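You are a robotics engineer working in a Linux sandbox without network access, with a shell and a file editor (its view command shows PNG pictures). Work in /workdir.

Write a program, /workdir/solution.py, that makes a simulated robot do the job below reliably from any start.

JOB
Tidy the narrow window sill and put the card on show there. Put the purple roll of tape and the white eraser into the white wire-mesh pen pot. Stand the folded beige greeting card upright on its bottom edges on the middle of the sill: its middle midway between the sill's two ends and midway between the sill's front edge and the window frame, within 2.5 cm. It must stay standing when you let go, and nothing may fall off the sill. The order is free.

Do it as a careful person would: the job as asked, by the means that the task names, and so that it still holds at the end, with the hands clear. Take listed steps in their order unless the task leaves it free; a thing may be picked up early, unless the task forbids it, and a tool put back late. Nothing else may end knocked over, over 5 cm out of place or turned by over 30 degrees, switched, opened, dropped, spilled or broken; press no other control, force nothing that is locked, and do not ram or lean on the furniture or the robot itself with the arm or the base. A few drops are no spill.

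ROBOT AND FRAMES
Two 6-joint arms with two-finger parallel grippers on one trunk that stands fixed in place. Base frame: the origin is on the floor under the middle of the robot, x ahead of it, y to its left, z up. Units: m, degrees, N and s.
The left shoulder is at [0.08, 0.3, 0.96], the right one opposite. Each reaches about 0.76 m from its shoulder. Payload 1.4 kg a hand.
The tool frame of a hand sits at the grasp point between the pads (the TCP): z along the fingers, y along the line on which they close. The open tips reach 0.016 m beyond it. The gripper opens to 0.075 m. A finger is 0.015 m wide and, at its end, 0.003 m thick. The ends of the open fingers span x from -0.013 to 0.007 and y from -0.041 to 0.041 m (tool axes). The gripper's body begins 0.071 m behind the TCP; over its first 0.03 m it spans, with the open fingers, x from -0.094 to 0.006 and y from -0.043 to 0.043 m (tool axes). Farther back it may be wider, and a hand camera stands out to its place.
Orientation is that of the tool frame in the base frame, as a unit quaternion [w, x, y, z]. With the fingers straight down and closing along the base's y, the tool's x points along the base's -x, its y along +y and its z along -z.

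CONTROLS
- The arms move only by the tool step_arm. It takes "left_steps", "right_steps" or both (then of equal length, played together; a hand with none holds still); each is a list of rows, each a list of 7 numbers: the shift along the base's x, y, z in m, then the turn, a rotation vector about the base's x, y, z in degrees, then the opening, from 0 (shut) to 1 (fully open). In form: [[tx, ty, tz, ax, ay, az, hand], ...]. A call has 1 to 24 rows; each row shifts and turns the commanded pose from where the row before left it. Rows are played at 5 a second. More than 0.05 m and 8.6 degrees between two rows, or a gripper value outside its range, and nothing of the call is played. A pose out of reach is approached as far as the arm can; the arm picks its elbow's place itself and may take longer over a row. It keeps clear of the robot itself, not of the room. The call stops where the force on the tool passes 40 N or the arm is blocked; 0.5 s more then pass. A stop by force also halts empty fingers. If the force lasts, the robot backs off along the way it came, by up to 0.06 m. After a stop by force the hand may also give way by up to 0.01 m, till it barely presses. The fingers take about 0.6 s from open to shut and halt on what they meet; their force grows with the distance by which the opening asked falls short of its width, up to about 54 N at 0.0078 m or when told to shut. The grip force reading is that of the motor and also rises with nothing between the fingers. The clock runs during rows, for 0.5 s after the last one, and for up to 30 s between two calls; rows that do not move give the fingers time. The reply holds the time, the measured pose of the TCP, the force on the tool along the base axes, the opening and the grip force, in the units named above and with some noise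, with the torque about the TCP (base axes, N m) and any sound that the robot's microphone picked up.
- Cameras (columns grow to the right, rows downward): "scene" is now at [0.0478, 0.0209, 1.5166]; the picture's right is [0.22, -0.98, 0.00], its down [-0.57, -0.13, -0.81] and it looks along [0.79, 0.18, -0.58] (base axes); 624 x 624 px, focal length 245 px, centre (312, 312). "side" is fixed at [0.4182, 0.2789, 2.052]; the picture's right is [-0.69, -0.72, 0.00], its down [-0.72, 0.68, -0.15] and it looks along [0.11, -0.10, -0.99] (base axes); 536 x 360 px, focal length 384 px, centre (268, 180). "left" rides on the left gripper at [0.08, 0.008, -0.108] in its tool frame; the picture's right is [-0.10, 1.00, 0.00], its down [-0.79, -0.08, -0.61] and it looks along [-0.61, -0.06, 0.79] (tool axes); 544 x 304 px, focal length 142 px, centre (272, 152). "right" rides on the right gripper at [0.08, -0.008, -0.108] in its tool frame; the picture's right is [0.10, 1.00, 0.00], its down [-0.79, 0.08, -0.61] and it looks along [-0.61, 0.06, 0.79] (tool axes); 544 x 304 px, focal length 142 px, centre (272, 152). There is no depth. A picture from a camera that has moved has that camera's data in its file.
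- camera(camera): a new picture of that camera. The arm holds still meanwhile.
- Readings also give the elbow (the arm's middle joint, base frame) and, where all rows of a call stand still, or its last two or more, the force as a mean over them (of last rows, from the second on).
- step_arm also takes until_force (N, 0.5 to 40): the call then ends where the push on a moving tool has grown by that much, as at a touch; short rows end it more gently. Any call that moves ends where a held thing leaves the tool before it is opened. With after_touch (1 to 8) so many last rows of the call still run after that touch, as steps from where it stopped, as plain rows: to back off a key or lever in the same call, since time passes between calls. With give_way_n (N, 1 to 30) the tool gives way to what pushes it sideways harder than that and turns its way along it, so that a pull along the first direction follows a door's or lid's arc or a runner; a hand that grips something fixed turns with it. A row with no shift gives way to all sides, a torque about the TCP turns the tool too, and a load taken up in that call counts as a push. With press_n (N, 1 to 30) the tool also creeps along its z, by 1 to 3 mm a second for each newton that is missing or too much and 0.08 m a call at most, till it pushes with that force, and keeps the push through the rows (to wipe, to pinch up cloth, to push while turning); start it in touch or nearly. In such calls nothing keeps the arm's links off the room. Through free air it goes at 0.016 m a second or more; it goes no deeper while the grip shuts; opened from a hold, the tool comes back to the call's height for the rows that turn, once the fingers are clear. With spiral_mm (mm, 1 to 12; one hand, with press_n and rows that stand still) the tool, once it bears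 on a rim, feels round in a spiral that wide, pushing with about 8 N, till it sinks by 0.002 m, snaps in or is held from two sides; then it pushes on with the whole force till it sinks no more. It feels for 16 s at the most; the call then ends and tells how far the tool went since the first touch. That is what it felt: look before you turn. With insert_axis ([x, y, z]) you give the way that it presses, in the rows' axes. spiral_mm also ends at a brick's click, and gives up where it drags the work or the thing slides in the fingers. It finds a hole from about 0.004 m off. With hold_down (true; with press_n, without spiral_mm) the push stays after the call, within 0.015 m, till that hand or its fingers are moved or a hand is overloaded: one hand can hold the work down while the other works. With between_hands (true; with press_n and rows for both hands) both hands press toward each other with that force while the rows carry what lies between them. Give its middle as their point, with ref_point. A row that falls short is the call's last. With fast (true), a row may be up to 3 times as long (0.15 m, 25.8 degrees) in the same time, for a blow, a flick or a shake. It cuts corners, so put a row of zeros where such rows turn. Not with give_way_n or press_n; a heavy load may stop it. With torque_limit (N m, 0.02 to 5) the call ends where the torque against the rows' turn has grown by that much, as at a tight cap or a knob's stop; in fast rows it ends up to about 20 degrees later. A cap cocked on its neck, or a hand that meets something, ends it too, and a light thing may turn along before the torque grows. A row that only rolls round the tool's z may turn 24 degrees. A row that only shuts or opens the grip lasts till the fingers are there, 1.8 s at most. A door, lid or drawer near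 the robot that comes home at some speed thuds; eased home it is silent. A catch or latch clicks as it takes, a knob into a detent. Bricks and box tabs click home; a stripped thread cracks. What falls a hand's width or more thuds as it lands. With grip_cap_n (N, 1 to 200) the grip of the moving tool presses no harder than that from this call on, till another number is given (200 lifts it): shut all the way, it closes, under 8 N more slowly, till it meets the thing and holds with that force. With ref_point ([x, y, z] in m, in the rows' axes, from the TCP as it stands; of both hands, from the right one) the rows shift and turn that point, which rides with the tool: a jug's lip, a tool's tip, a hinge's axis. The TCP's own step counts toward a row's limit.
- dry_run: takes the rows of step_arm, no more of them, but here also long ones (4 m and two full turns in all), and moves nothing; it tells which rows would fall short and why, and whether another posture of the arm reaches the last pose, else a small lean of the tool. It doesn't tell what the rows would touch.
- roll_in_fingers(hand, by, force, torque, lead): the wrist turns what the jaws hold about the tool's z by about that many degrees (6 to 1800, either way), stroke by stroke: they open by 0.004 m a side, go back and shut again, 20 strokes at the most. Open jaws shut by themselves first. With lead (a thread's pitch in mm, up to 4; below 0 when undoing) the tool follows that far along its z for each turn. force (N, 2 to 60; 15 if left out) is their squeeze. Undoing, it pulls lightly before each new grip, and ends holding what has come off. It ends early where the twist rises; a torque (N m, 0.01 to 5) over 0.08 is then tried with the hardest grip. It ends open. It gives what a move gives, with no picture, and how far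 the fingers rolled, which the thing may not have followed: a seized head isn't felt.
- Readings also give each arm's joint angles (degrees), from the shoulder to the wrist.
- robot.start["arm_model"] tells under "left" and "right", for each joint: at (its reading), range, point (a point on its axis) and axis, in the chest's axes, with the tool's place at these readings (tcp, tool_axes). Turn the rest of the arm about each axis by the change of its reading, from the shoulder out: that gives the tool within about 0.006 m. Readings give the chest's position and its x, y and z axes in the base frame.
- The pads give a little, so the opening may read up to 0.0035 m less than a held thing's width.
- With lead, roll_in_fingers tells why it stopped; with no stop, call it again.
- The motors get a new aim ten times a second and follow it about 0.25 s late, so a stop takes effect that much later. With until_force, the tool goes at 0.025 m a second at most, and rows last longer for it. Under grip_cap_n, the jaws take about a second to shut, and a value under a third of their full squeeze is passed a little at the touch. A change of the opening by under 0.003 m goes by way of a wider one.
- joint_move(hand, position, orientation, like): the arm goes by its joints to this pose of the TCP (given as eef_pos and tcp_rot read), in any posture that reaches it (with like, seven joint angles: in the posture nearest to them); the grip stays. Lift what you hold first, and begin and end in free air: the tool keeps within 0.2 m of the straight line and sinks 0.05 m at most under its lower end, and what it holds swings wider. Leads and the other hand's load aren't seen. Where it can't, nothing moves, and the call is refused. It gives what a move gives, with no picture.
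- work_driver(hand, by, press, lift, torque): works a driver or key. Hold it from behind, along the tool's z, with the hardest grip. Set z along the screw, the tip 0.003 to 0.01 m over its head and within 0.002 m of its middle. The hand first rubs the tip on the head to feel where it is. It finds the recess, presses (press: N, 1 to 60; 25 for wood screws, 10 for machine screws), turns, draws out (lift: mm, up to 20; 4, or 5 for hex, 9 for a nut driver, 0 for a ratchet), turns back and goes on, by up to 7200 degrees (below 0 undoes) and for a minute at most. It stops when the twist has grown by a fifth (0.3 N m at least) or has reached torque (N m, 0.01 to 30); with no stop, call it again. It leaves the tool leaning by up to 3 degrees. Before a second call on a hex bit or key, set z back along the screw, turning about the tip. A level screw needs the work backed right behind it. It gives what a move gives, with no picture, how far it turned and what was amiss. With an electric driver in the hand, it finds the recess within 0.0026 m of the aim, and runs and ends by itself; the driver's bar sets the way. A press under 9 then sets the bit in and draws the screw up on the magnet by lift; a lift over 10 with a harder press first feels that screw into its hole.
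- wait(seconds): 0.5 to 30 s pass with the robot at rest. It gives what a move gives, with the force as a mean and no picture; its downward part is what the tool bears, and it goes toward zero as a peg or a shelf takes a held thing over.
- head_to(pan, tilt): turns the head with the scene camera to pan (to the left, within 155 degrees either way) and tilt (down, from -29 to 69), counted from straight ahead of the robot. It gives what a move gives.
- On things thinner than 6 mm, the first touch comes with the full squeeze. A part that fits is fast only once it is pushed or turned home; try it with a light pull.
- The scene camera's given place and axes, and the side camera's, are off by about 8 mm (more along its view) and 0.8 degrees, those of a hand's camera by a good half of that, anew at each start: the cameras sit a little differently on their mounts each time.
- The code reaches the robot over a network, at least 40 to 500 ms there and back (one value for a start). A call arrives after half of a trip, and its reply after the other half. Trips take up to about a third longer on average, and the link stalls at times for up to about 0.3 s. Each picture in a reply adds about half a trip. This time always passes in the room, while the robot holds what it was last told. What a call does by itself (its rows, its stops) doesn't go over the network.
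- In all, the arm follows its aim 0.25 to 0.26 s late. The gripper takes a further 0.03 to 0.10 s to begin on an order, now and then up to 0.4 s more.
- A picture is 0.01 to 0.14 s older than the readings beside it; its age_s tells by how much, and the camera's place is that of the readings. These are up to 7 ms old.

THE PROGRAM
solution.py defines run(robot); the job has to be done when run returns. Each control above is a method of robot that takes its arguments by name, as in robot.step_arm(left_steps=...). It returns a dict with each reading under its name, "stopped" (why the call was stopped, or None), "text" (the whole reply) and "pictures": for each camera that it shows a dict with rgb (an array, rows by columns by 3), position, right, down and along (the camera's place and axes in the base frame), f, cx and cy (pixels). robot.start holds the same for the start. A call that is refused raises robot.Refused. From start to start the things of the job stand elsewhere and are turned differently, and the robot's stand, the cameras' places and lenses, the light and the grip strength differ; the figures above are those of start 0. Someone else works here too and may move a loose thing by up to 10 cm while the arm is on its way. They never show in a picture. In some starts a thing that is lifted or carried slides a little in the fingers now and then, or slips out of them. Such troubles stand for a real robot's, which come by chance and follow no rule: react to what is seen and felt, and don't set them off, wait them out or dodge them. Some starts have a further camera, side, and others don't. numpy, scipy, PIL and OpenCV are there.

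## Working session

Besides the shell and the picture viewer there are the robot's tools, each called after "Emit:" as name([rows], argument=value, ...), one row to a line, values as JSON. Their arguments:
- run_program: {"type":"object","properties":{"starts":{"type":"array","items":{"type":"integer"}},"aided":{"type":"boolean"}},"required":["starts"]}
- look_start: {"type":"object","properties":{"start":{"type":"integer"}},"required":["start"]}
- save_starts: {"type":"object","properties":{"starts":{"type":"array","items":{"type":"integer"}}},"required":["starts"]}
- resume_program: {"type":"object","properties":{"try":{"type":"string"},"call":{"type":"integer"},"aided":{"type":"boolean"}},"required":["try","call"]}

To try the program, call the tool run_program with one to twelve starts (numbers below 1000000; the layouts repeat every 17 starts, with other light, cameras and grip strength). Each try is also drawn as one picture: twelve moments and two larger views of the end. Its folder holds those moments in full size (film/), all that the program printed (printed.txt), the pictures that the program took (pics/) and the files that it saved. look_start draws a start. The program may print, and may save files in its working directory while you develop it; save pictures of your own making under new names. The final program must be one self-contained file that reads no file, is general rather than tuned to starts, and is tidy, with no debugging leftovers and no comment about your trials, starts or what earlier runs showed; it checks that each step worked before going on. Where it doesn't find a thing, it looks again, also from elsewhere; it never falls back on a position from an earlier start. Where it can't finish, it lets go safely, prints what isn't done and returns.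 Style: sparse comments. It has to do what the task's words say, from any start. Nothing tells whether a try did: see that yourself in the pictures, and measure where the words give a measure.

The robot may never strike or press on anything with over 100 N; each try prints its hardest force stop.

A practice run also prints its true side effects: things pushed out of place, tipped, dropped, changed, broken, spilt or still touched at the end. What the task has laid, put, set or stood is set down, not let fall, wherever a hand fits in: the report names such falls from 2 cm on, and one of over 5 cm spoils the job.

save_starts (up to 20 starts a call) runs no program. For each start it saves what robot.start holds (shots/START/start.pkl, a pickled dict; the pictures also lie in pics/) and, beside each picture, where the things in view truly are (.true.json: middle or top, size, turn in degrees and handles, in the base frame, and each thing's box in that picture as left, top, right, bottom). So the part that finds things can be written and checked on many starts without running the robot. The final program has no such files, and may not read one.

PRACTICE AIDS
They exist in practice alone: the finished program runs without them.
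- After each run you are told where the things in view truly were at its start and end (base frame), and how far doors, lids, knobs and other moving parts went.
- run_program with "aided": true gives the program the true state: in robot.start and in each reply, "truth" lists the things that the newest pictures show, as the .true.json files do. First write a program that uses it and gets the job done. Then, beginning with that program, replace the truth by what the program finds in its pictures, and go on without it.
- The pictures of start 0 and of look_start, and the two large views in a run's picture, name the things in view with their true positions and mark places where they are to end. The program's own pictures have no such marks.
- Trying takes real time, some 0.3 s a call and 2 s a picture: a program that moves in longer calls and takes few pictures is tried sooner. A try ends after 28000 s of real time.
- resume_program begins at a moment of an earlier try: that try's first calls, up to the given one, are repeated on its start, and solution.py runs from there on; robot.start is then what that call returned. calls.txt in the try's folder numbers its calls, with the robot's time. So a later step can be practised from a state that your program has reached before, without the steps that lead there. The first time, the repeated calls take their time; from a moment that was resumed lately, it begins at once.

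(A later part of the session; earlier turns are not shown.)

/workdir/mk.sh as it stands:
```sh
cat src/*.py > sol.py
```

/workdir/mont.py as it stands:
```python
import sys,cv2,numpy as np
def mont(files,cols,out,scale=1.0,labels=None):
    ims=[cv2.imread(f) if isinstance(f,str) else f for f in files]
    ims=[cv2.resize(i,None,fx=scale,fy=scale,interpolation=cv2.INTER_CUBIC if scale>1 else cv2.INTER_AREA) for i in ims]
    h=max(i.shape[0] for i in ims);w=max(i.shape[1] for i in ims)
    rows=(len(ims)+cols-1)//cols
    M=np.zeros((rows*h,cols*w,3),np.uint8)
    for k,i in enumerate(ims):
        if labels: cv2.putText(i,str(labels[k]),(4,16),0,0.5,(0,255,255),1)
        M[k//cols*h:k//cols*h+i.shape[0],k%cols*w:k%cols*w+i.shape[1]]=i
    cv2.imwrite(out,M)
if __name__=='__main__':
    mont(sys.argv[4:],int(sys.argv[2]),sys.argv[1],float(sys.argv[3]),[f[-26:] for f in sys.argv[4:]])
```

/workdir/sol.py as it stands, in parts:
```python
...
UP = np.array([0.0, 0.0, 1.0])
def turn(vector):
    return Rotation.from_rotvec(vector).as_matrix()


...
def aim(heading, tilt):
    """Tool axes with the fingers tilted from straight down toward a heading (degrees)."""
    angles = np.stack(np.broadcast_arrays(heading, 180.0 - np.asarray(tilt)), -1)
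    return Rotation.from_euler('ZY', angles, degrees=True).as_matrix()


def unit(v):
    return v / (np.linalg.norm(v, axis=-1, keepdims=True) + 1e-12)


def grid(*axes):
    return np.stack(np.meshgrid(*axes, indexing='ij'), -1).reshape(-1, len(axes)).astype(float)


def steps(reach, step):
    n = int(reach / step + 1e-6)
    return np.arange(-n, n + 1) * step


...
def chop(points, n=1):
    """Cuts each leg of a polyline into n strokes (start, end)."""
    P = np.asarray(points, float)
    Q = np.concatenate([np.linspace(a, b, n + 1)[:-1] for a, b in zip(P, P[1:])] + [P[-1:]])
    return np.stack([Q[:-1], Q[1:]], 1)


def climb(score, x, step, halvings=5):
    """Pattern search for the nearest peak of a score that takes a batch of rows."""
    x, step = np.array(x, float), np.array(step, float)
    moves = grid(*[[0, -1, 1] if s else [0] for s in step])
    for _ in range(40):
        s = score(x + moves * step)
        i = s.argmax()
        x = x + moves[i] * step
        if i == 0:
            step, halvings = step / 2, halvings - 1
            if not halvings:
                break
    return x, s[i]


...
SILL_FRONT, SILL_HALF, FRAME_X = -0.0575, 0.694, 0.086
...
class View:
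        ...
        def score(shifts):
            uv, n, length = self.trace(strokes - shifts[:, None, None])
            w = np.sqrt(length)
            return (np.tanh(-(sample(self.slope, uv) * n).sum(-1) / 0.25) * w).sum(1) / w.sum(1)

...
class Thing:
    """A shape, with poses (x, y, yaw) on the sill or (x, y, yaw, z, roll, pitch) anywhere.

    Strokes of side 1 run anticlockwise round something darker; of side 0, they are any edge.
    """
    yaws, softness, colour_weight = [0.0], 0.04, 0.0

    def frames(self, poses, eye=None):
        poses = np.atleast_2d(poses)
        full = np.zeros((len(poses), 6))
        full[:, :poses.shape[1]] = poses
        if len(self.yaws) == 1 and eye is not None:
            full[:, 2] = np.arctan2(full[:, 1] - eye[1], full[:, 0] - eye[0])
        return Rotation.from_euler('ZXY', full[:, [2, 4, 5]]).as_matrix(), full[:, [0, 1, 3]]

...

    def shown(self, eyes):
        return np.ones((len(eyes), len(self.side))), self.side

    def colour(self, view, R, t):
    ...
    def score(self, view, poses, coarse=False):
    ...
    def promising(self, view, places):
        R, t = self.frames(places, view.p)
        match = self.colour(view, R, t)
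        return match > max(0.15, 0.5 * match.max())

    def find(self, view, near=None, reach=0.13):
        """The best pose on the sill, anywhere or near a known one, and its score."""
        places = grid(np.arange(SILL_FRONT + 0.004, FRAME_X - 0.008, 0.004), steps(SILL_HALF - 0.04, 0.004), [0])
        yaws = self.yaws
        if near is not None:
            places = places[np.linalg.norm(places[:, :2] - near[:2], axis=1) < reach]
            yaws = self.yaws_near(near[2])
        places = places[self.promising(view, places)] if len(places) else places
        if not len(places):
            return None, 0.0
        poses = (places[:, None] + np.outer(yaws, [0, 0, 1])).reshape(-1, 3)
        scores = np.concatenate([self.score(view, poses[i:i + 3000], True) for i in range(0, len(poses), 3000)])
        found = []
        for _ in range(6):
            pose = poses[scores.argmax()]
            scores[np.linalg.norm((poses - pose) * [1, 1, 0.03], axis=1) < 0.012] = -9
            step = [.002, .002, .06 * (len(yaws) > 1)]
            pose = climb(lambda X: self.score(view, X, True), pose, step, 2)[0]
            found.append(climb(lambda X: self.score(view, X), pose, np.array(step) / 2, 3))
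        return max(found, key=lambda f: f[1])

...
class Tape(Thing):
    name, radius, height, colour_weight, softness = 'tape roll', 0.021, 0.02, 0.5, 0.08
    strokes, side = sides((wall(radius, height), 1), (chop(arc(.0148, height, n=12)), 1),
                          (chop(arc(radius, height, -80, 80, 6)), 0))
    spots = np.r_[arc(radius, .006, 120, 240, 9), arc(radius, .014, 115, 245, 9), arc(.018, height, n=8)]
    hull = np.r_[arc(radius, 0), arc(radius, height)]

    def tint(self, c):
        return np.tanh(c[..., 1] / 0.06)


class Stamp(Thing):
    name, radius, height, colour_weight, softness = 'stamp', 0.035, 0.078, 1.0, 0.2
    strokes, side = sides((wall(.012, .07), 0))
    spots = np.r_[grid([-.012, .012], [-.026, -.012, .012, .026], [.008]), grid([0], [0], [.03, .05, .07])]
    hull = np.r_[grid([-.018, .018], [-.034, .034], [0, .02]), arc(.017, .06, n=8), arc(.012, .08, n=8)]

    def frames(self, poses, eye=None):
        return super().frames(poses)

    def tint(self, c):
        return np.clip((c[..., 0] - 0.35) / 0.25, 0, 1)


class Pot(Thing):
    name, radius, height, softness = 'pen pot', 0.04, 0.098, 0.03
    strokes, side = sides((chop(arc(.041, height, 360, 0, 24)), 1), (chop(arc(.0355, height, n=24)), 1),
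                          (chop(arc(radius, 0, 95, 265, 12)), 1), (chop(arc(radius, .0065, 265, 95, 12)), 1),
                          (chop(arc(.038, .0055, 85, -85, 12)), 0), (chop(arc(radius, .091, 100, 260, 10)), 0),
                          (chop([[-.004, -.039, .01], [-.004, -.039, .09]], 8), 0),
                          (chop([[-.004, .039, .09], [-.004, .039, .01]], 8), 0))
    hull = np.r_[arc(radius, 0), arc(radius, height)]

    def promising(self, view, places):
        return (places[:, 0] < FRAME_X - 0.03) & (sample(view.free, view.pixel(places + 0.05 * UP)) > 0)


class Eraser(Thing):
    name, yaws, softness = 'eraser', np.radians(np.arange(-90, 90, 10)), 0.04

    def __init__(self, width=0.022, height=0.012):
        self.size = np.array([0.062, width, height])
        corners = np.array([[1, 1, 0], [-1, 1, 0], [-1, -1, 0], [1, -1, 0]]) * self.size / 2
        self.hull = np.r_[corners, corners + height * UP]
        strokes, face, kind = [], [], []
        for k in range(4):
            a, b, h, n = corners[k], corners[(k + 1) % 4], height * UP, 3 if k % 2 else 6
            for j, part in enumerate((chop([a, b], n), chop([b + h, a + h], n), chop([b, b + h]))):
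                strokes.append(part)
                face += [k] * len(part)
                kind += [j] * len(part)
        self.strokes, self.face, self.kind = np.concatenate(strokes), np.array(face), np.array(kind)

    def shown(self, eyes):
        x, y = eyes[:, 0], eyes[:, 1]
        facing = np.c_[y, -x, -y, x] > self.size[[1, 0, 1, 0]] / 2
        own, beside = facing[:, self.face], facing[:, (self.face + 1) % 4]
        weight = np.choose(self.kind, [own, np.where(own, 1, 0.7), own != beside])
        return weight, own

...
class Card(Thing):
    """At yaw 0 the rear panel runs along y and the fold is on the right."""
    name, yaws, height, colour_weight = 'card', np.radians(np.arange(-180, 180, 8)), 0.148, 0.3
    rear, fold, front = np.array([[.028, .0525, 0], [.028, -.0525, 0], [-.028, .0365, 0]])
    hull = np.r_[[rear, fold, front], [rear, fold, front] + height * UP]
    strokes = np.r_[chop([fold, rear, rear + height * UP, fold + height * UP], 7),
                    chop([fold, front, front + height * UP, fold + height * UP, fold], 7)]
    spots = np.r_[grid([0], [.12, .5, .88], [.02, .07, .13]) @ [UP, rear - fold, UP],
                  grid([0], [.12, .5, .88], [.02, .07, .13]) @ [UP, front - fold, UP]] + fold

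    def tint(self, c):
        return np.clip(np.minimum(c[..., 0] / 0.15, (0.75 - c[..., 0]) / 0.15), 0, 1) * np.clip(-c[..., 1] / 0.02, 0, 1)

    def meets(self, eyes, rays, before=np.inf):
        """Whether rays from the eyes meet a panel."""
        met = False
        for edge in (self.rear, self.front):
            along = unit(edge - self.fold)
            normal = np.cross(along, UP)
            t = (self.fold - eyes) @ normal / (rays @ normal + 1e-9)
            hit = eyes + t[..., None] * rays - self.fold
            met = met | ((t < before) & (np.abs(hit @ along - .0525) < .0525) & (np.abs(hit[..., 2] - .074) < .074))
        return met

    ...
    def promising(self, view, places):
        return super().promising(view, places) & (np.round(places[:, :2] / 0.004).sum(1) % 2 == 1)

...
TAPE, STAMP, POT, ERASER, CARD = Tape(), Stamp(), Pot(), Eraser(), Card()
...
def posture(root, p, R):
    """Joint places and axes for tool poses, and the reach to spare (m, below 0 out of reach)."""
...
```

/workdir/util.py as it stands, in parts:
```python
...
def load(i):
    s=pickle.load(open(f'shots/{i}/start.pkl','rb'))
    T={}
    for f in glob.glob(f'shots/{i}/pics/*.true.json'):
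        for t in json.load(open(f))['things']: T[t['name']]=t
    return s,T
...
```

```bash
cd /workdir && python3 - <<'EOF'
s=open('src/c_things.py').read()
s=s.replace('''    yaws, softness, colour_weight = [0.0], 0.04, 0.0
''','''    yaws, softness, colour_weight = [0.0], 0.04, 0.0
''')
s=s.replace('''    def shown(self, eyes):
        return np.ones((len(eyes), len(self.side))), self.side
''','''    def distance(self, P):
        return outside(np.hypot(P[..., 0], P[..., 1]) - self.radius, P[..., 2] - self.height)

    def shown(self, eyes):
        return np.ones((len(eyes), len(self.side))), self.side
''')
s=s.replace('''        scores = np.concatenate([self.score(view, poses[i:i + 3000], True) for i in range(0, len(poses), 3000)])
''','''        scores = np.concatenate([self.score(view, poses[i:i + 3000], True) for i in range(0, len(poses), 3000)])
        scores = scores + kept(poses)
''')
s=s.replace('''        poses = (places[:, None] + np.outer(yaws''','''
        def kept(X):
            return 0 if near is None else 0.3 * self.enough / (1 + ((X - near)[..., :2] ** 2).sum(-1) / 0.015 ** 2)

        poses = (places[:, None] + np.outer(yaws''')
s=s.replace("return max(found, key=lambda f: f[1])","return max(found, key=lambda f: f[1] + kept(f[0]))")
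s=s.replace("""    name, radius, height, colour_weight, softness = 'tape roll', 0.021, 0.02, 0.5, 0.08
""","""    name, radius, height, colour_weight, softness, enough = 'tape roll', 0.021, 0.02, 0.5, 0.08, 0.35
""")
s=s.replace("""    name, radius, height, colour_weight, softness = 'stamp', 0.035, 0.078, 1.0, 0.2
""","""    name, radius, height, colour_weight, softness, enough = 'stamp', 0.033, 0.078, 1.0, 0.2, 0.2
""")
s=s.replace("""    name, radius, height, softness = 'pen pot', 0.04, 0.098, 0.03
""","""    name, radius, height, softness, enough = 'pen pot', 0.04, 0.098, 0.03, 0.22
""")
s=s.replace("""    name, yaws, softness = 'eraser', np.radians(np.arange(-90, 90, 10)), 0.04
""","""    name, yaws, softness, enough = 'eraser', np.radians(np.arange(-90, 90, 10)), 0.04, 0.32
""")
s=s.replace("""    name, yaws, height, colour_weight = 'card', np.radians(np.arange(-180, 180, 8)), 0.148, 0.3
""","""    name, yaws, height, colour_weight, enough = 'card', np.radians(np.arange(-180, 180, 8)), 0.148, 0.3, 0.7
""")
s=s.replace("""        self.hull = np.r_[corners, corners + height * UP]
        strokes, face""","""        self.height = height
        strokes, face""")
s=s.replace("""np.array(face), np.array(kind)

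""","""np.array(face), np.array(kind)
        self.hull = self.strokes[:, 0]

    def distance(self, P):
        d = np.abs(P - self.height / 2 * UP) - self.size / 2
        return outside(d[..., 0], d[..., 1], d[..., 2])

""")
s=s.replace("""    hull = np.r_[[rear, fold, front], [rear, fold, front] + height * UP]
    strokes = np.r_[chop([fold, rear, rear + height * UP, fold + height * UP], 7),
                    chop([fold, front, front + height * UP, fold + height * UP, fold], 7)]
""","""    strokes = np.r_[chop([fold, rear, rear + height * UP, fold + height * UP], 7),
                    chop([fold, front, front + height * UP, fold + height * UP, fold], 7)]
    hull = strokes[:, 0]
""")
s=s.replace('''    def meets(self, eyes, rays, before=np.inf):''','''    def distance(self, P):
        gaps = []
        for edge in (self.rear, self.front):
            along, Q = unit(edge - self.fold), P - (edge + self.fold) / 2
            gaps.append(outside(np.abs(Q @ along) - .0525, np.abs(Q @ np.cross(along, UP)), Q[..., 2] - self.height))
        return np.minimum(*gaps)

    def meets(self, eyes, rays, before=np.inf):''')
s=s.replace("""        return super().promising(view, places) & (np.round(places[:, :2] / 0.004).sum(1) % 2 == 1)""",
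"""        sparse = np.round(places[:, :2] / 0.004).sum(1) % 2 == 1
        return super().promising(view, places) & sparse & (places[:, 0] < FRAME_X - 0.025)""")
open('src/c_things.py','w').write(s)
s=open('src/a_geo.py').read()
s=s.replace('''def climb(''','''def outside(*excess):
    """Signed distance to a solid, from how far a point lies beyond each of its square-set bounds."""
    return np.sqrt(sum(np.maximum(e, 0) ** 2 for e in excess)) + np.minimum(np.maximum.reduce(excess), 0)


def ahead(heading):
    a = np.radians(heading)
    return np.stack([np.cos(a), np.sin(a), 0 * a], -1)


def climb(''')
open('src/a_geo.py','w').write(s)
EOF
cat > src/e_room.py <<'EOF'
# ---------------------------------------------------------------- room and plans
# A hand pose is (x, y, z, heading, tilt, opening), in m and degrees.

FULL_OPENING, ROOMY = 0.075, 0.02
# Boxes, low and high corner: wall, bottom rail, glass, mullion, left stile, sash, its handle, reveals.
FIXTURES = np.array([
    [0, -2, -1, 1, 2, -.03], [.085, -1, -1, 1, 1, .05], [.108, -1, -1, 1, 1, 1], [.08, -.012, -1, 1, .032, 1],
    [.084, .615, -1, 1, 1, 1], [.065, -1, .037, 1, -.008, 1], [0, -.065, .3, 1, -.025, .48],
    [0, .665, -1, 1, 2, 1], [0, -2, -1, 1, -.665, 1],
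])
SILL = np.array([SILL_FRONT, -SILL_HALF, -.03, 1, SILL_HALF, 0])
# Spheres (x, y, z, radius) in tool axes; a finger's y counts from its pad.
FINGER = np.array([
    [.006, .0015, .015, .0015], [-.005, .0015, .015, .0015], [.005, .002, .007, .002], [-.011, .002, .007, .002],
    [.004, .003, -.001, .003], [-.017, .003, -.001, .003], [.003, .004, -.009, .004], [-.022, .004, -.011, .004],
    [.002, .005, -.017, .005], [-.032, .004, -.02, .004], [.001, .007, -.026, .007], [-.043, .004, -.03, .004],
    [-.001, .009, -.036, .009], [-.025, .009, -.04, .009], [-.058, .005, -.042, .005], [-.003, .011, -.047, .011],
    [-.005, .014, -.058, .014], [-.035, .013, -.06, .013], [-.075, .006, -.051, .006], [-.094, .006, -.056, .006],
])
PALM = np.r_[grid([-.087, -.047, -.007], [-.035, 0, .035], [-.083], [.015]),
             grid([-.044], [0], [-.115, -.15], [.033]), [[-.044, 0, -.185, .045]]]
LENS = np.array([[.087, 0, -.118, .023], [.05, 0, -.122, .013], [.015, 0, -.125, .013]])


class Stuck(Exception):
    """A step can't be done as things stand."""


def box_distance(P, box):
    return outside(*[np.maximum(box[i] - P[..., i], P[..., i] - box[i + 3]) for i in range(3)])


def axes(poses):
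    return aim(poses[..., 3], poses[..., 4])


def carried(points, poses):
    """Points given in tool axes, at each hand pose."""
    return points @ np.swapaxes(axes(poses), -1, -2) + poses[..., None, :3]


def tip_drop(tilt):
    return 0.016 * np.cos(np.radians(tilt)) + 0.007 * np.sin(np.radians(tilt))


def shifted(pose, by):
    return pose + np.concatenate([by, np.zeros(np.shape(by))], -1)


def stride(a, b):
    """Length of a move, with turns counted as the way that the wrist goes."""
    d = b - a
    return np.linalg.norm(d[..., :3], axis=-1) + 0.002 * np.linalg.norm(d[..., 3:5], axis=-1)


class Load:
    """A thing in the fingers: its own axes R and foot t in tool axes."""

    def __init__(self, thing, place, hand):
        R, t = thing.frames(place)
        self.thing, self.R, self.t = thing, axes(hand).T @ R[0], (t[0] - hand[:3]) @ axes(hand)
        self.hull = thing.hull @ self.R.T + self.t
        self.middle = self.t + self.R[:, 2] * thing.height / 2
        self.tilt, self.twist, self.level = hand[4], np.degrees(place[2]) - hand[3], hand[2]


class Room:
    """Where the things stand, and how much room a hand has among them."""

    def __init__(self):
        self.places = {}

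    def gap(self, P, without=()):
        gap = np.minimum.reduce([box_distance(P, box) for box in FIXTURES])
        for thing, place in self.places.items():
            if thing not in without:
                gap = np.minimum(gap, self.gap_to(thing, place, P))
        return gap

    def gap_to(self, thing, place, P):
        R, t = thing.frames(place)
        return thing.distance((P - t[0]) @ R[0])

    def clearance(self, root, poses, load=None, target=None, into=None):
        """Least free room of arm and load at each pose; what may come close has an allowance."""
        R = axes(poses)
        joints, _, spare = posture(root, poses[:, :3], R)
        room = spare + 0.008
        within = spare > -0.01
        poses, R, joints = poses[within], R[within], joints[within]
        spheres = np.r_[FINGER, FINGER * [1, -1, 1, 1], PALM, LENS]
        side = np.r_[np.repeat([1, -1], len(FINGER)), np.zeros(len(PALM) + len(LENS))]
        P = carried(spheres[:, :3], poses) + (side * poses[:, 5:] / 2)[..., None] * R[:, None, :, 1]
        P = np.concatenate([P, joints[:, 3:4], 0.6 * joints[:, 3:4] + 0.4 * joints[:, 2:3]], 1)
        radius, finger = np.r_[spheres[:, 3], 0.05, 0.045], np.r_[side, 0, 0] != 0
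        gap = np.minimum(self.gap(P, (target, into)), box_distance(P, SILL) + ROOMY * finger)
        if target in self.places:
            gap = np.minimum(gap, self.gap_to(target, self.places[target], P) + 0.005)
        if into is not None:
            gap = np.minimum(gap, self.gap_to_rim(P))
        gap = (gap - radius).min(1)
        if load is not None:
            P = carried(load.hull, poses)
            gap = np.minimum(gap, np.minimum(self.gap(P, (into,)) + 0.004, box_distance(P, SILL) + 0.012).min(1))
            if into is not None:
                gap = np.minimum(gap, self.gap_to_rim(P).min(1) + 0.002)
        room[within] = np.minimum(room[within], gap)
        return room

    def gap_to_rim(self, P):
        Q = P - self.places[POT] * [1, 1, 0]
        return outside(np.abs(np.hypot(Q[..., 0], Q[..., 1]) - 0.038) - 0.002, Q[..., 2] - POT.height)

    def best(self, cost, room_of, want):
        """Index and room of the candidate with the least cost, where a lack of room costs too."""
        order, found = np.argsort(cost), (np.inf, 0, -1.0)
        for i in range(0, len(order), 300):
            part = order[i:i + 300]
            if cost[part[0]] >= found[0]:
                break
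            room = room_of(part)
            total = cost[part] + np.maximum(want - room, 0) ** 2 / want * 4
            k = total.argmin()
            found = min(found, (total[k], part[k], room[k]))
        return found[1:]

    def route(self, root, a, b, load=None, target=None):
        """Poses that lead from a to b clear of everything; a load goes low and over the sill."""
        def vias(end, other):
            heights = np.r_[end[2] + [0, .015, .04, .09], max(a[2], b[2]) + 0.04, 0.2]
            if load is not None:
                heights = np.r_[heights, other[2] + [0, .015]]
            places = grid(end[0] - np.array([0, .025, .06, .13]), [end[1]], np.unique(heights))
            return np.concatenate([np.c_[places, np.tile([*turned[3:5], b[5]], (len(places), 1))]
                                   for turned in (end, other)])

        first, last = vias(a, b), vias(b, a)
        pairs = grid(range(len(first)), range(len(last))).astype(int)
        paths = np.stack(np.broadcast_arrays(a, first[pairs[:, 0]], last[pairs[:, 1]], b), 1)
        legs = stride(paths[:, :-1], paths[:, 1:])
        if load is not None:
            middles = (paths[:, :-1] + paths[:, 1:]) / 2
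            legs = legs * (1 + 15 * (middles[..., 2] - load.level).clip(0) + 100 * (-0.02 - middles[..., 0]).clip(0))
        cost = legs.sum(1) + 0.01 * (legs > 1e-6).sum(1)
        ends = self.clearance(root, np.array([a, b]), load, target)
        share = np.linspace(0, 1, 8 + int(stride(a, b) / 0.025))[1:, None]
        order, found = np.argsort(cost), (np.inf, 0, 0)
        for i in range(0, min(len(order), 1500), 30):
            part = order[i:i + 30]
            if cost[part[0]] >= found[0]:
                break
            poses = (paths[part, :-1, None] + share * np.diff(paths[part], axis=1)[:, :, None]).reshape(-1, 6)
            want = np.minimum(ends[0] + 0.25 * stride(a, poses), ends[1] + 0.25 * stride(b, poses)).clip(None, 0.018)
            room = self.clearance(root, poses, load, target)
            lack = (want - room).clip(0).reshape(len(part), -1).max(1)
            total = cost[part] + lack ** 2 * 4000
            k = total.argmin()
            found = min(found, (total[k], part[k], room.reshape(len(part), -1)[k].min()))
        if found[2] < min(0, *ends) - 0.003:
            raise Stuck('no free way for the hand')
        return paths[found[1], 1:]


EOF
cat > src/f_plan.py <<'EOF'
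class Grasp:
    """A hand pose round a thing, the pose to come from, the width to expect and the load that results."""

    def __init__(self, room, root, thing):
        self.thing, place = thing, room.places[thing]
        make = {TAPE: self.round_tape, CARD: self.on_card}.get(thing, self.round_eraser)
        poses, back, cost, settled, width = make(place)

        def room_of(i):
            gaps = [room.clearance(root, shifted(poses[i], k * back[i]), target=thing) for k in (0, 0.5, 1)]
            if thing is CARD:
                R, t = CARD.frames(settled[i])
                gaps.append(room.gap(CARD.hull @ R.transpose(0, 2, 1) + t[:, None], (CARD,)).min(1) + 0.012)
            return np.minimum.reduce(gaps)

        i, self.room = room.best(cost, room_of, 0.014)
        self.pose, self.before, self.width = poses[i], shifted(poses[i], back[i]), width[i]
        self.place, self.load = place, Load(thing, settled[i], poses[i])

    @staticmethod
    def low_poses(middle, heading, tilt, short, opening, slant, above):
        at = middle - (0.004 + short[:, None]) * ahead(heading) + np.outer(tip_drop(tilt) + above, UP)
        back = 0.045 * (np.outer(np.cos(slant), UP) - np.sin(slant)[:, None] * ahead(heading))
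        return np.c_[at, heading, tilt, opening], back

    def round_tape(self, place):
        heading, tilt, short, opening, slant = grid(steps(90, 5), np.arange(20, 76, 2.5), [0, .004],
                                                    [.054, .062], [0.3, 1.0]).T
        poses, back = self.low_poses(place * [1, 1, 0], heading, tilt, short, opening, slant, 0.001)
        cost = 5e-5 * np.abs(heading) + 1e-4 * np.abs(tilt - 38) + 0.8 * short + 0.001 * slant
        return poses, back, cost, np.tile(place, (len(poses), 1)), np.full(len(poses), 2 * TAPE.radius)

    def round_eraser(self, place):
        length, thickness, _ = self.thing.size
        tilts, slants = np.arange(15, 71, 5), [0.3, 1.0]
        across = grid([-360, -180, 0, 180, 360], steps(24, 6), tilts, [-.008, 0, .008, .016],
                      thickness + np.array([.018, .03]), slants)
        endwise = grid([-270, -90, 90, 270], steps(8, 4), tilts, [0, .004], [FULL_OPENING], slants)
        rows = np.r_[across, endwise]
        rows = rows[np.abs(np.degrees(place[2]) + rows[:, 0] + rows[:, 1]) < 110]
        quarter, askew, tilt, short, opening, slant = rows.T
        heading, endwise = np.degrees(place[2]) + quarter + askew, quarter % 180 != 0
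        middle = place * [1, 1, 0] - (short * ~endwise)[:, None] * ahead(heading - askew)
        poses, back = self.low_poses(middle, heading, tilt, short * endwise, opening, slant, -0.001)
        cost = (2e-5 * np.abs(heading) + 1e-4 * np.abs(tilt - 32) + 0.3 * np.abs(short) + 0.001 * slant
                + 2e-5 * askew ** 2 + endwise * (0.006 + 0.5 * short))
        settled = np.c_[np.tile(place[:2], (len(rows), 1)), place[2] + np.radians(askew)]
        return poses, back, cost, settled, np.where(endwise, length, thickness)

    def on_card(self, place):
        """Pinches a panel by its free edge, flat, with one finger inside the fold."""
        panel, askew, tilt, z, opening = grid([0, 1], steps(15, 5), np.arange(50, 96, 5), [.085, .105, .125],
                                              [.032, .044]).T
        edge = np.where(panel[:, None], CARD.rear, CARD.front)
        inward = unit(CARD.fold - edge)
        pinch = edge + 0.016 * inward
        heading = (np.degrees(place[2] + np.arctan2(inward[:, 1], inward[:, 0])) + askew + 180) % 360 - 180
        poses = np.c_[CARD.place(pinch, place) + np.outer(z, UP), heading, tilt, opening]
        yaw = place[2] + np.radians(askew)
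        foot = poses[:, :3] - (turn(np.outer(yaw, UP)) @ pinch[..., None])[..., 0]
        cost = 1e-4 * np.abs(tilt - 65) + 0.05 * np.abs(z - 0.105) + 6e-4 * np.abs(askew)
        return poses, -0.055 * ahead(heading), cost, np.c_[foot[:, :2], yaw], np.zeros(len(poses))


def plan_view(room, root, grasp):
    """A pose near the grasp from which the hand camera looks down on the thing."""
    pose, tall = grasp.pose, grasp.thing is CARD
    turned, tilt, back, rise = grid([0, 0.25, 0.5, 1], np.arange(25, 71, 5), [.075, .11, .15] if tall else [0, .025, .05, .08],
                                    [0, .02, .04] if tall else [.05, .07, .1, .13]).T
    heading = pose[3] * (1 - turned)
    at = pose[:3] - back[:, None] * ahead(heading) + np.outer(rise, UP)
    poses = np.c_[at, heading, tilt, np.full(len(at), pose[5])]
    eye = carried(LENS[:1, :3], poses)[:, 0, 2]
    cost = (0.1 * stride(poses, grasp.before) + 0.5 * (0.1 - eye).clip(0) + 2e-4 * (np.abs(heading) - 55).clip(0)
            + 4e-4 * (tilt - 55).clip(0))
    i, gap = room.best(cost, lambda i: room.clearance(root, poses[i]), ROOMY)
    return poses[i], gap


def plan_release(room, root, load, width):
    """The pose that holds a load deepest in the pot's mouth, the pose over it, and the room there."""
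    heading, tilt, z = grid(steps(75, 7.5), np.arange(15, 96, 5), np.arange(0.06, 0.135, 0.005)).T
    poses = np.c_[np.zeros((len(z), 3)), heading, tilt, np.full(len(z), min(width + 0.012, FULL_OPENING))]
    poses[:, :3] = room.places[POT] * [1, 1, 0] + np.outer(z, UP) - axes(poses) @ load.middle
    lowest = carried(load.hull, poses)[..., 2].min(1)
    rise = np.outer((POT.height + 0.016 - lowest).clip(0.01), UP)
    cost = 0.25 * z + 2e-5 * np.abs(heading) + 3e-5 * np.abs(tilt - load.tilt) + 2e-4 * (tilt - 60).clip(0)

    def room_of(i):
        return np.minimum.reduce([room.clearance(root, shifted(poses[i], k * rise[i]), load, into=POT)
                                  for k in (0, 0.33, 0.67, 1)])

    i, gap = room.best(cost, room_of, 0.012)
    return poses[i], shifted(poses[i], rise[i]), gap


def plan_setting(room, root, load, places, cost, opening):
    """Picks one of several places (x, y, yaw) for a load; gives the hand's pose, the place and the room."""
    heading = (np.degrees(places[:, 2]) - load.twist + 180) % 360 - 180
    poses = np.c_[np.zeros((len(places), 3)), heading, np.full(len(places), load.tilt), np.full(len(places), opening)]
    poses[:, :3] = places * [1, 1, 0] - axes(poses) @ load.t

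    def room_of(i):
        overhang = carried(load.hull, poses[i])[..., 0].min(1) - SILL_FRONT
        return np.minimum.reduce([room.clearance(root, shifted(poses[i], 0.008 * UP), load), overhang,
                                  room.clearance(root, poses[i]) + 0.002])

    i, gap = room.best(cost, room_of, 0.014)
    return poses[i], places[i], gap


EOF
sh mk.sh; cat > tplan.py <<'EOF'
from util import *
from sol import *
import time
def room_of(i):
    s,T=load(i);o=np.array(T['window sill']['top']);R=Room()
    for th,n in((TAPE,'washi tape roll'),(STAMP,'rubber stamp'),(POT,'pen pot'),(ERASER,'eraser'),(CARD,'greeting card')):
        if n in T:
            t=T[n];R.places[th]=np.r_[(np.array(t['centre'])-o)[:2],np.radians(t['yaw']-90) if th is CARD else np.radians((t['yaw']+90)%180-90) if th is ERASER else 0]
    return R,{h:np.array([.06,s*.3,.96])-o for h,s in(('L',1),('R',-1))}
if __name__=='__main__':
  for i in range(17):
    R,roots=room_of(i);print('==',i)
    for th in(TAPE,ERASER,CARD):
        for h in 'LR':
            t=time.time();g=Grasp(R,roots[h],th);t1=time.time()-t
            if g.room>.002:
                v,vg=plan_view(R,roots[h],g);p=R.places.pop(th)
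                if th is CARD:
                    yaws=np.radians(steps(40,5));r,pl,gap=plan_setting(R,roots[h],g.load,grid([.002],[0],yaws),.02*abs(yaws),.03)
                else: r,_,gap=plan_release(R,roots[h],g.load,g.width)
                print(' ',th.name[:4],h,p.round(2),'room %.1f'%(g.room*1000),g.pose[2:].round(3),'view %.0f'%(vg*1000),v[2:5].round(2),'rel %.1f'%(gap*1000),r[2:5].round(3),'%.1f %.1f'%(t1,time.time()-t))
                if th is CARD: R.places[th]=p
                break
            else: print('  ',th.name,h,'none %.1f'%(g.room*1000),'%.1f'%t1)
EOF
python3 tplan.py
```

```text
== 0
  tape L [0.04 0.05 0.  ] room 13.1 [ 0.017  0.    45.     0.062] view 27 [ 0.09  0.   45.  ] rel 11.0 [ 0.121  0.    60.   ] 0.0 0.4
  eras L [0.05 0.28 0.03] room 18.9 [ 0.016  2.    40.     0.052] view 27 [ 0.07  2.   40.  ] rel 11.1 [ 0.124  7.5   45.   ] 0.0 0.3
  card L [ 0.03 -0.15  0.  ] room 20.8 [  0.105 -57.821  70.      0.044] view 19 [  0.1  -57.82  55.  ] rel 20.0 [  0.105 -57.821  70.   ] 0.0 0.0
== 1
  tape L [ 0.04 -0.01  0.  ] room 15.0 [ 0.016  0.    57.5    0.062] view 33 [ 0.12  0.   55.  ] rel 10.4 [ 0.12  0.   60.  ] 0.0 0.4
  eras L [0.02 0.14 1.08] room 15.1 [ 0.015 50.    45.     0.052] view 21 [ 0.07 37.5  40.  ] rel 13.4 [ 0.124  0.    45.   ] 0.0 0.4
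  card L [-0.03 -0.2   0.  ] room 21.0 [  0.105 -57.821  65.      0.032] view 46 [  0.1  -57.82  55.  ] rel 20.0 [  0.105 -57.821  65.   ] 0.0 0.0
== 2
  tape L [0.02 0.   0.  ] room 15.1 [ 0.017  0.    47.5    0.062] view 25 [ 0.07  0.   40.  ] rel 11.0 [ 0.121  0.    60.   ] 0.0 0.4
  eras L [ 0.03  0.08 -0.31] room 14.0 [  0.016 -18.     35.      0.04 ] view 38 [  0.07 -18.    35.  ] rel 11.1 [ 0.125  0.    40.   ] 0.0 0.4
  card L [ 0.01 -0.29  0.  ] room 13.2 [  0.105 -57.821  75.      0.044] view 31 [  0.1  -57.82  55.  ] rel 20.0 [  0.105 -57.821  75.   ] 0.0 0.0
== 3
  tape L [ 0.01 -0.05  0.  ] room 15.0 [ 0.018  0.    42.5    0.062] view 26 [ 0.07  0.   40.  ] rel 10.6 [ 0.122  0.    45.   ] 0.0 0.3
  eras L [ 0.04  0.17 -0.72] room 12.6 [  0.016 -29.     40.      0.052] view 22 [  0.07 -21.75  40.  ] rel 11.1 [ 0.124  0.    45.   ] 0.0 0.3
  card L [ 0.02 -0.22  0.  ] room 16.1 [  0.105 -57.821  65.      0.032] view 36 [  0.1  -57.82  55.  ] rel 20.0 [  0.105 -57.821  65.   ] 0.0 0.0
== 4
  tape L [-0.   -0.02  0.  ] room 15.0 [ 0.018  0.    37.5    0.062] view 32 [ 0.07  0.   40.  ] rel 10.5 [ 0.123  0.    40.   ] 0.0 0.5
  eras L [0.01 0.07 0.12] room 17.6 [ 0.016  7.    30.     0.052] view 35 [ 0.07  7.   30.  ] rel 13.4 [ 0.125  0.    30.   ] 0.0 0.4
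  card L [ 0.02 -0.26  0.  ] room 22.7 [  0.105 -57.821  75.      0.044] view 26 [  0.12 -57.82  60.  ] rel 20.0 [  0.105 -57.821  75.   ] 0.0 0.0
== 5
  tape L [-0.01  0.07  0.  ] room 15.0 [ 0.018  0.    37.5    0.062] view 37 [ 0.07  0.   35.  ] rel 10.6 [ 0.122  0.    45.   ] 0.0 0.3
  eras L [ 0.06  0.21 -0.98] room 11.6 [  0.015 -50.     45.      0.04 ] view 31 [  0.07 -37.5   40.  ] rel 13.4 [ 0.124  0.    45.   ] 0.1 0.3
  card L [-0.02 -0.08  0.  ] room 21.0 [  0.105 -57.821  65.      0.032] view 46 [  0.1  -57.82  55.  ] rel 20.0 [  0.105 -57.821  65.   ] 0.0 0.0
== 6
  tape L [0.06 0.16 0.  ] room 13.7 [ 0.018  0.    42.5    0.062] view 35 [ 0.07  0.   40.  ] rel 10.5 [ 0.123  0.    40.   ] 0.1 0.3
  eras L [-0.02  0.25  0.07] room 14.0 [ 0.016  4.    30.     0.04 ] view 38 [ 0.07  4.   30.  ] rel 11.9 [ 0.129  0.    45.   ] 0.0 0.3
  card L [ 0.02 -0.16  0.  ] room 21.0 [  0.105 -57.821  65.      0.032] view 41 [  0.1  -57.82  55.  ] rel 20.0 [  0.105 -57.821  65.   ] 0.0 0.0
== 7
  tape L [-0.01  0.15  0.  ] room 15.0 [ 0.018  0.    37.5    0.062] view 37 [ 0.07  0.   35.  ] rel 10.5 [ 0.123  0.    40.   ] 0.0 0.4
  eras L [ 0.04  0.21 -1.54] room 11.5 [ 0.016  2.    35.     0.075] view 40 [ 0.07  2.   35.  ] rel 14.9 [ 0.13  0.   35.  ] 0.0 0.4
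  card L [-0.01 -0.26  0.  ] room 21.0 [  0.105 -57.821  65.      0.032] view 46 [  0.1  -57.82  55.  ] rel 20.0 [  0.105 -57.821  65.   ] 0.0 0.0
== 8
  tape L [-0.03  0.08  0.  ] room 15.0 [ 0.018  0.    37.5    0.062] view 37 [ 0.07  0.   35.  ] rel 11.0 [ 0.121  0.    60.   ] 0.0 0.2
  eras L [ 0.01  0.16 -1.15] room 15.5 [  0.015 -60.     45.      0.052] view 21 [  0.07 -45.    40.  ] rel 11.9 [ 0.128  0.    60.   ] 0.0 0.3
  card L [-0.01 -0.23  0.  ] room 18.5 [  0.105 -57.821  65.      0.032] view 37 [  0.1  -57.82  55.  ] rel 20.0 [  0.105 -57.821  65.   ] 0.0 0.0
== 9
  tape L [0.06 0.18 0.  ] room 15.0 [ 0.018  0.    42.5    0.062] view 36 [ 0.07  0.   40.  ] rel 10.6 [ 0.122  0.    45.   ] 0.0 0.4
  eras L [ 0.03  0.26 -1.05] room 10.9 [ 0.015 34.    50.     0.075] view 34 [ 0.06 34.   40.  ] rel 10.6 [ 0.123  0.    60.   ] 0.1 0.4
  card L [-0.02 -0.18  0.  ] room 21.0 [  0.105 -57.821  65.      0.032] view 46 [  0.1  -57.82  55.  ] rel 20.0 [  0.105 -57.821  65.   ] 0.0 0.0
== 10
  tape L [-0.    0.12  0.  ] room 15.0 [ 0.018  0.    37.5    0.062] view 37 [ 0.07  0.   35.  ] rel 10.5 [ 0.123  0.    40.   ] 0.0 0.4
  eras L [-0.02  0.33  1.06] room 17.3 [ 0.016 61.    35.     0.052] view 40 [ 0.07 61.   35.  ] rel 12.4 [ 0.125  7.5   35.   ] 0.0 0.3
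  card L [-0.03 -0.21  0.  ] room 21.0 [  0.105 -57.821  65.      0.032] view 46 [  0.1  -57.82  55.  ] rel 20.0 [  0.105 -57.821  65.   ] 0.0 0.0
== 11
  tape L [0.06 0.01 0.  ] room 10.2 [ 0.014 -5.    67.5    0.062] view 30 [ 0.11 -5.   55.  ] rel 10.1 [ 0.12  0.   60.  ] 0.2 0.6
  eras L [-0.02  0.14  0.26] room 14.8 [ 0.016 15.    30.     0.052] view 19 [ 0.07 15.   30.  ] rel 10.2 [ 0.123  0.    55.   ] 0.0 0.4
  card L [-0.03 -0.12  0.  ] room 21.0 [  0.105 -57.821  65.      0.032] view 46 [  0.1  -57.82  55.  ] rel 20.0 [  0.105 -57.821  65.   ] 0.0 0.0
== 12
  tape L [-0.03  0.11  0.  ] room 15.0 [ 0.018  0.    37.5    0.062] view 37 [ 0.07  0.   35.  ] rel 10.5 [ 0.123  0.    40.   ] 0.0 0.4
  eras L [-0.01  0.24  1.08] room 15.9 [ 0.016 56.    35.     0.052] view 19 [ 0.07 56.   40.  ] rel 11.1 [ 0.125  0.    40.   ] 0.0 0.4
  card L [ 0.02 -0.14  0.  ] room 21.0 [  0.105 -57.821  65.      0.032] view 46 [  0.1  -57.82  55.  ] rel 20.0 [  0.105 -57.821  65.   ] 0.0 0.0
== 13
  tape L [0.02 0.09 0.  ] room 13.2 [  0.018 -15.     37.5     0.062] view 37 [  0.07 -15.    35.  ] rel 10.5 [ 0.123  0.    40.   ] 0.0 0.4
  eras L [0.02 0.16 0.24] room 18.9 [ 0.016 14.    30.     0.052] view 29 [ 0.07 14.   30.  ] rel 11.1 [ 0.125  7.5   35.   ] 0.0 0.4
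  card L [ 0.01 -0.27  0.  ] room 22.7 [  0.105 -57.821  75.      0.044] view 20 [  0.1  -43.37  55.  ] rel 20.0 [  0.105 -57.821  75.   ] 0.0 0.0
== 14
  tape L [ 0.03 -0.12  0.  ] room 14.3 [  0.015 -10.     62.5     0.062] view 22 [  0.11 -10.    60.  ] rel 14.1 [ 0.125  0.    60.   ] 0.0 0.5
  eras L [ 0.01  0.04 -1.13] room 14.0 [  0.016 -65.     40.      0.052] view 38 [  0.07 -48.75  40.  ] rel 13.4 [ 0.125  0.    40.   ] 0.0 0.4
   card L none -89.2 0.0
  card R [-0.03 -0.47  0.  ] room 21.0 [  0.105 -57.821  65.      0.032] view 46 [  0.1  -57.82  55.  ] rel 14.0 [  0.105 -22.821  65.   ] 0.0 0.0
== 15
  tape L [0.06 0.15 0.  ] room 14.0 [ 0.018  0.    40.     0.062] view 36 [ 0.07  0.   40.  ] rel 10.5 [ 0.123  0.    40.   ] 0.0 0.4
  eras L [-0.05  0.22  1.5 ] room 13.2 [  0.016 -82.     40.      0.052] view 38 [  0.07 -61.5   40.  ] rel 13.4 [ 0.125  0.    40.   ] 0.0 0.4
  card L [ 0.02 -0.14  0.  ] room 21.0 [  0.105 -57.821  65.      0.032] view 46 [  0.1  -57.82  55.  ] rel 20.0 [  0.105 -57.821  65.   ] 0.0 0.0
== 16
  tape L [-0.03 -0.02  0.  ] room 15.0 [ 0.018  0.    37.5    0.062] view 36 [ 0.07  0.   40.  ] rel 10.6 [ 0.122  0.    45.   ] 0.0 0.4
  eras L [ 0.    0.18 -1.38] room 11.5 [ 0.016 11.    30.     0.075] view 20 [ 0.07 11.   30.  ] rel 14.6 [ 0.129  0.    45.   ] 0.0 0.4
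  card L [ 0.   -0.18  0.  ] room 21.0 [  0.105 -57.821  65.      0.032] view 46 [  0.1  -57.82  55.  ] rel 20.0 [  0.105 -57.821  65.   ] 0.0 0.0
```

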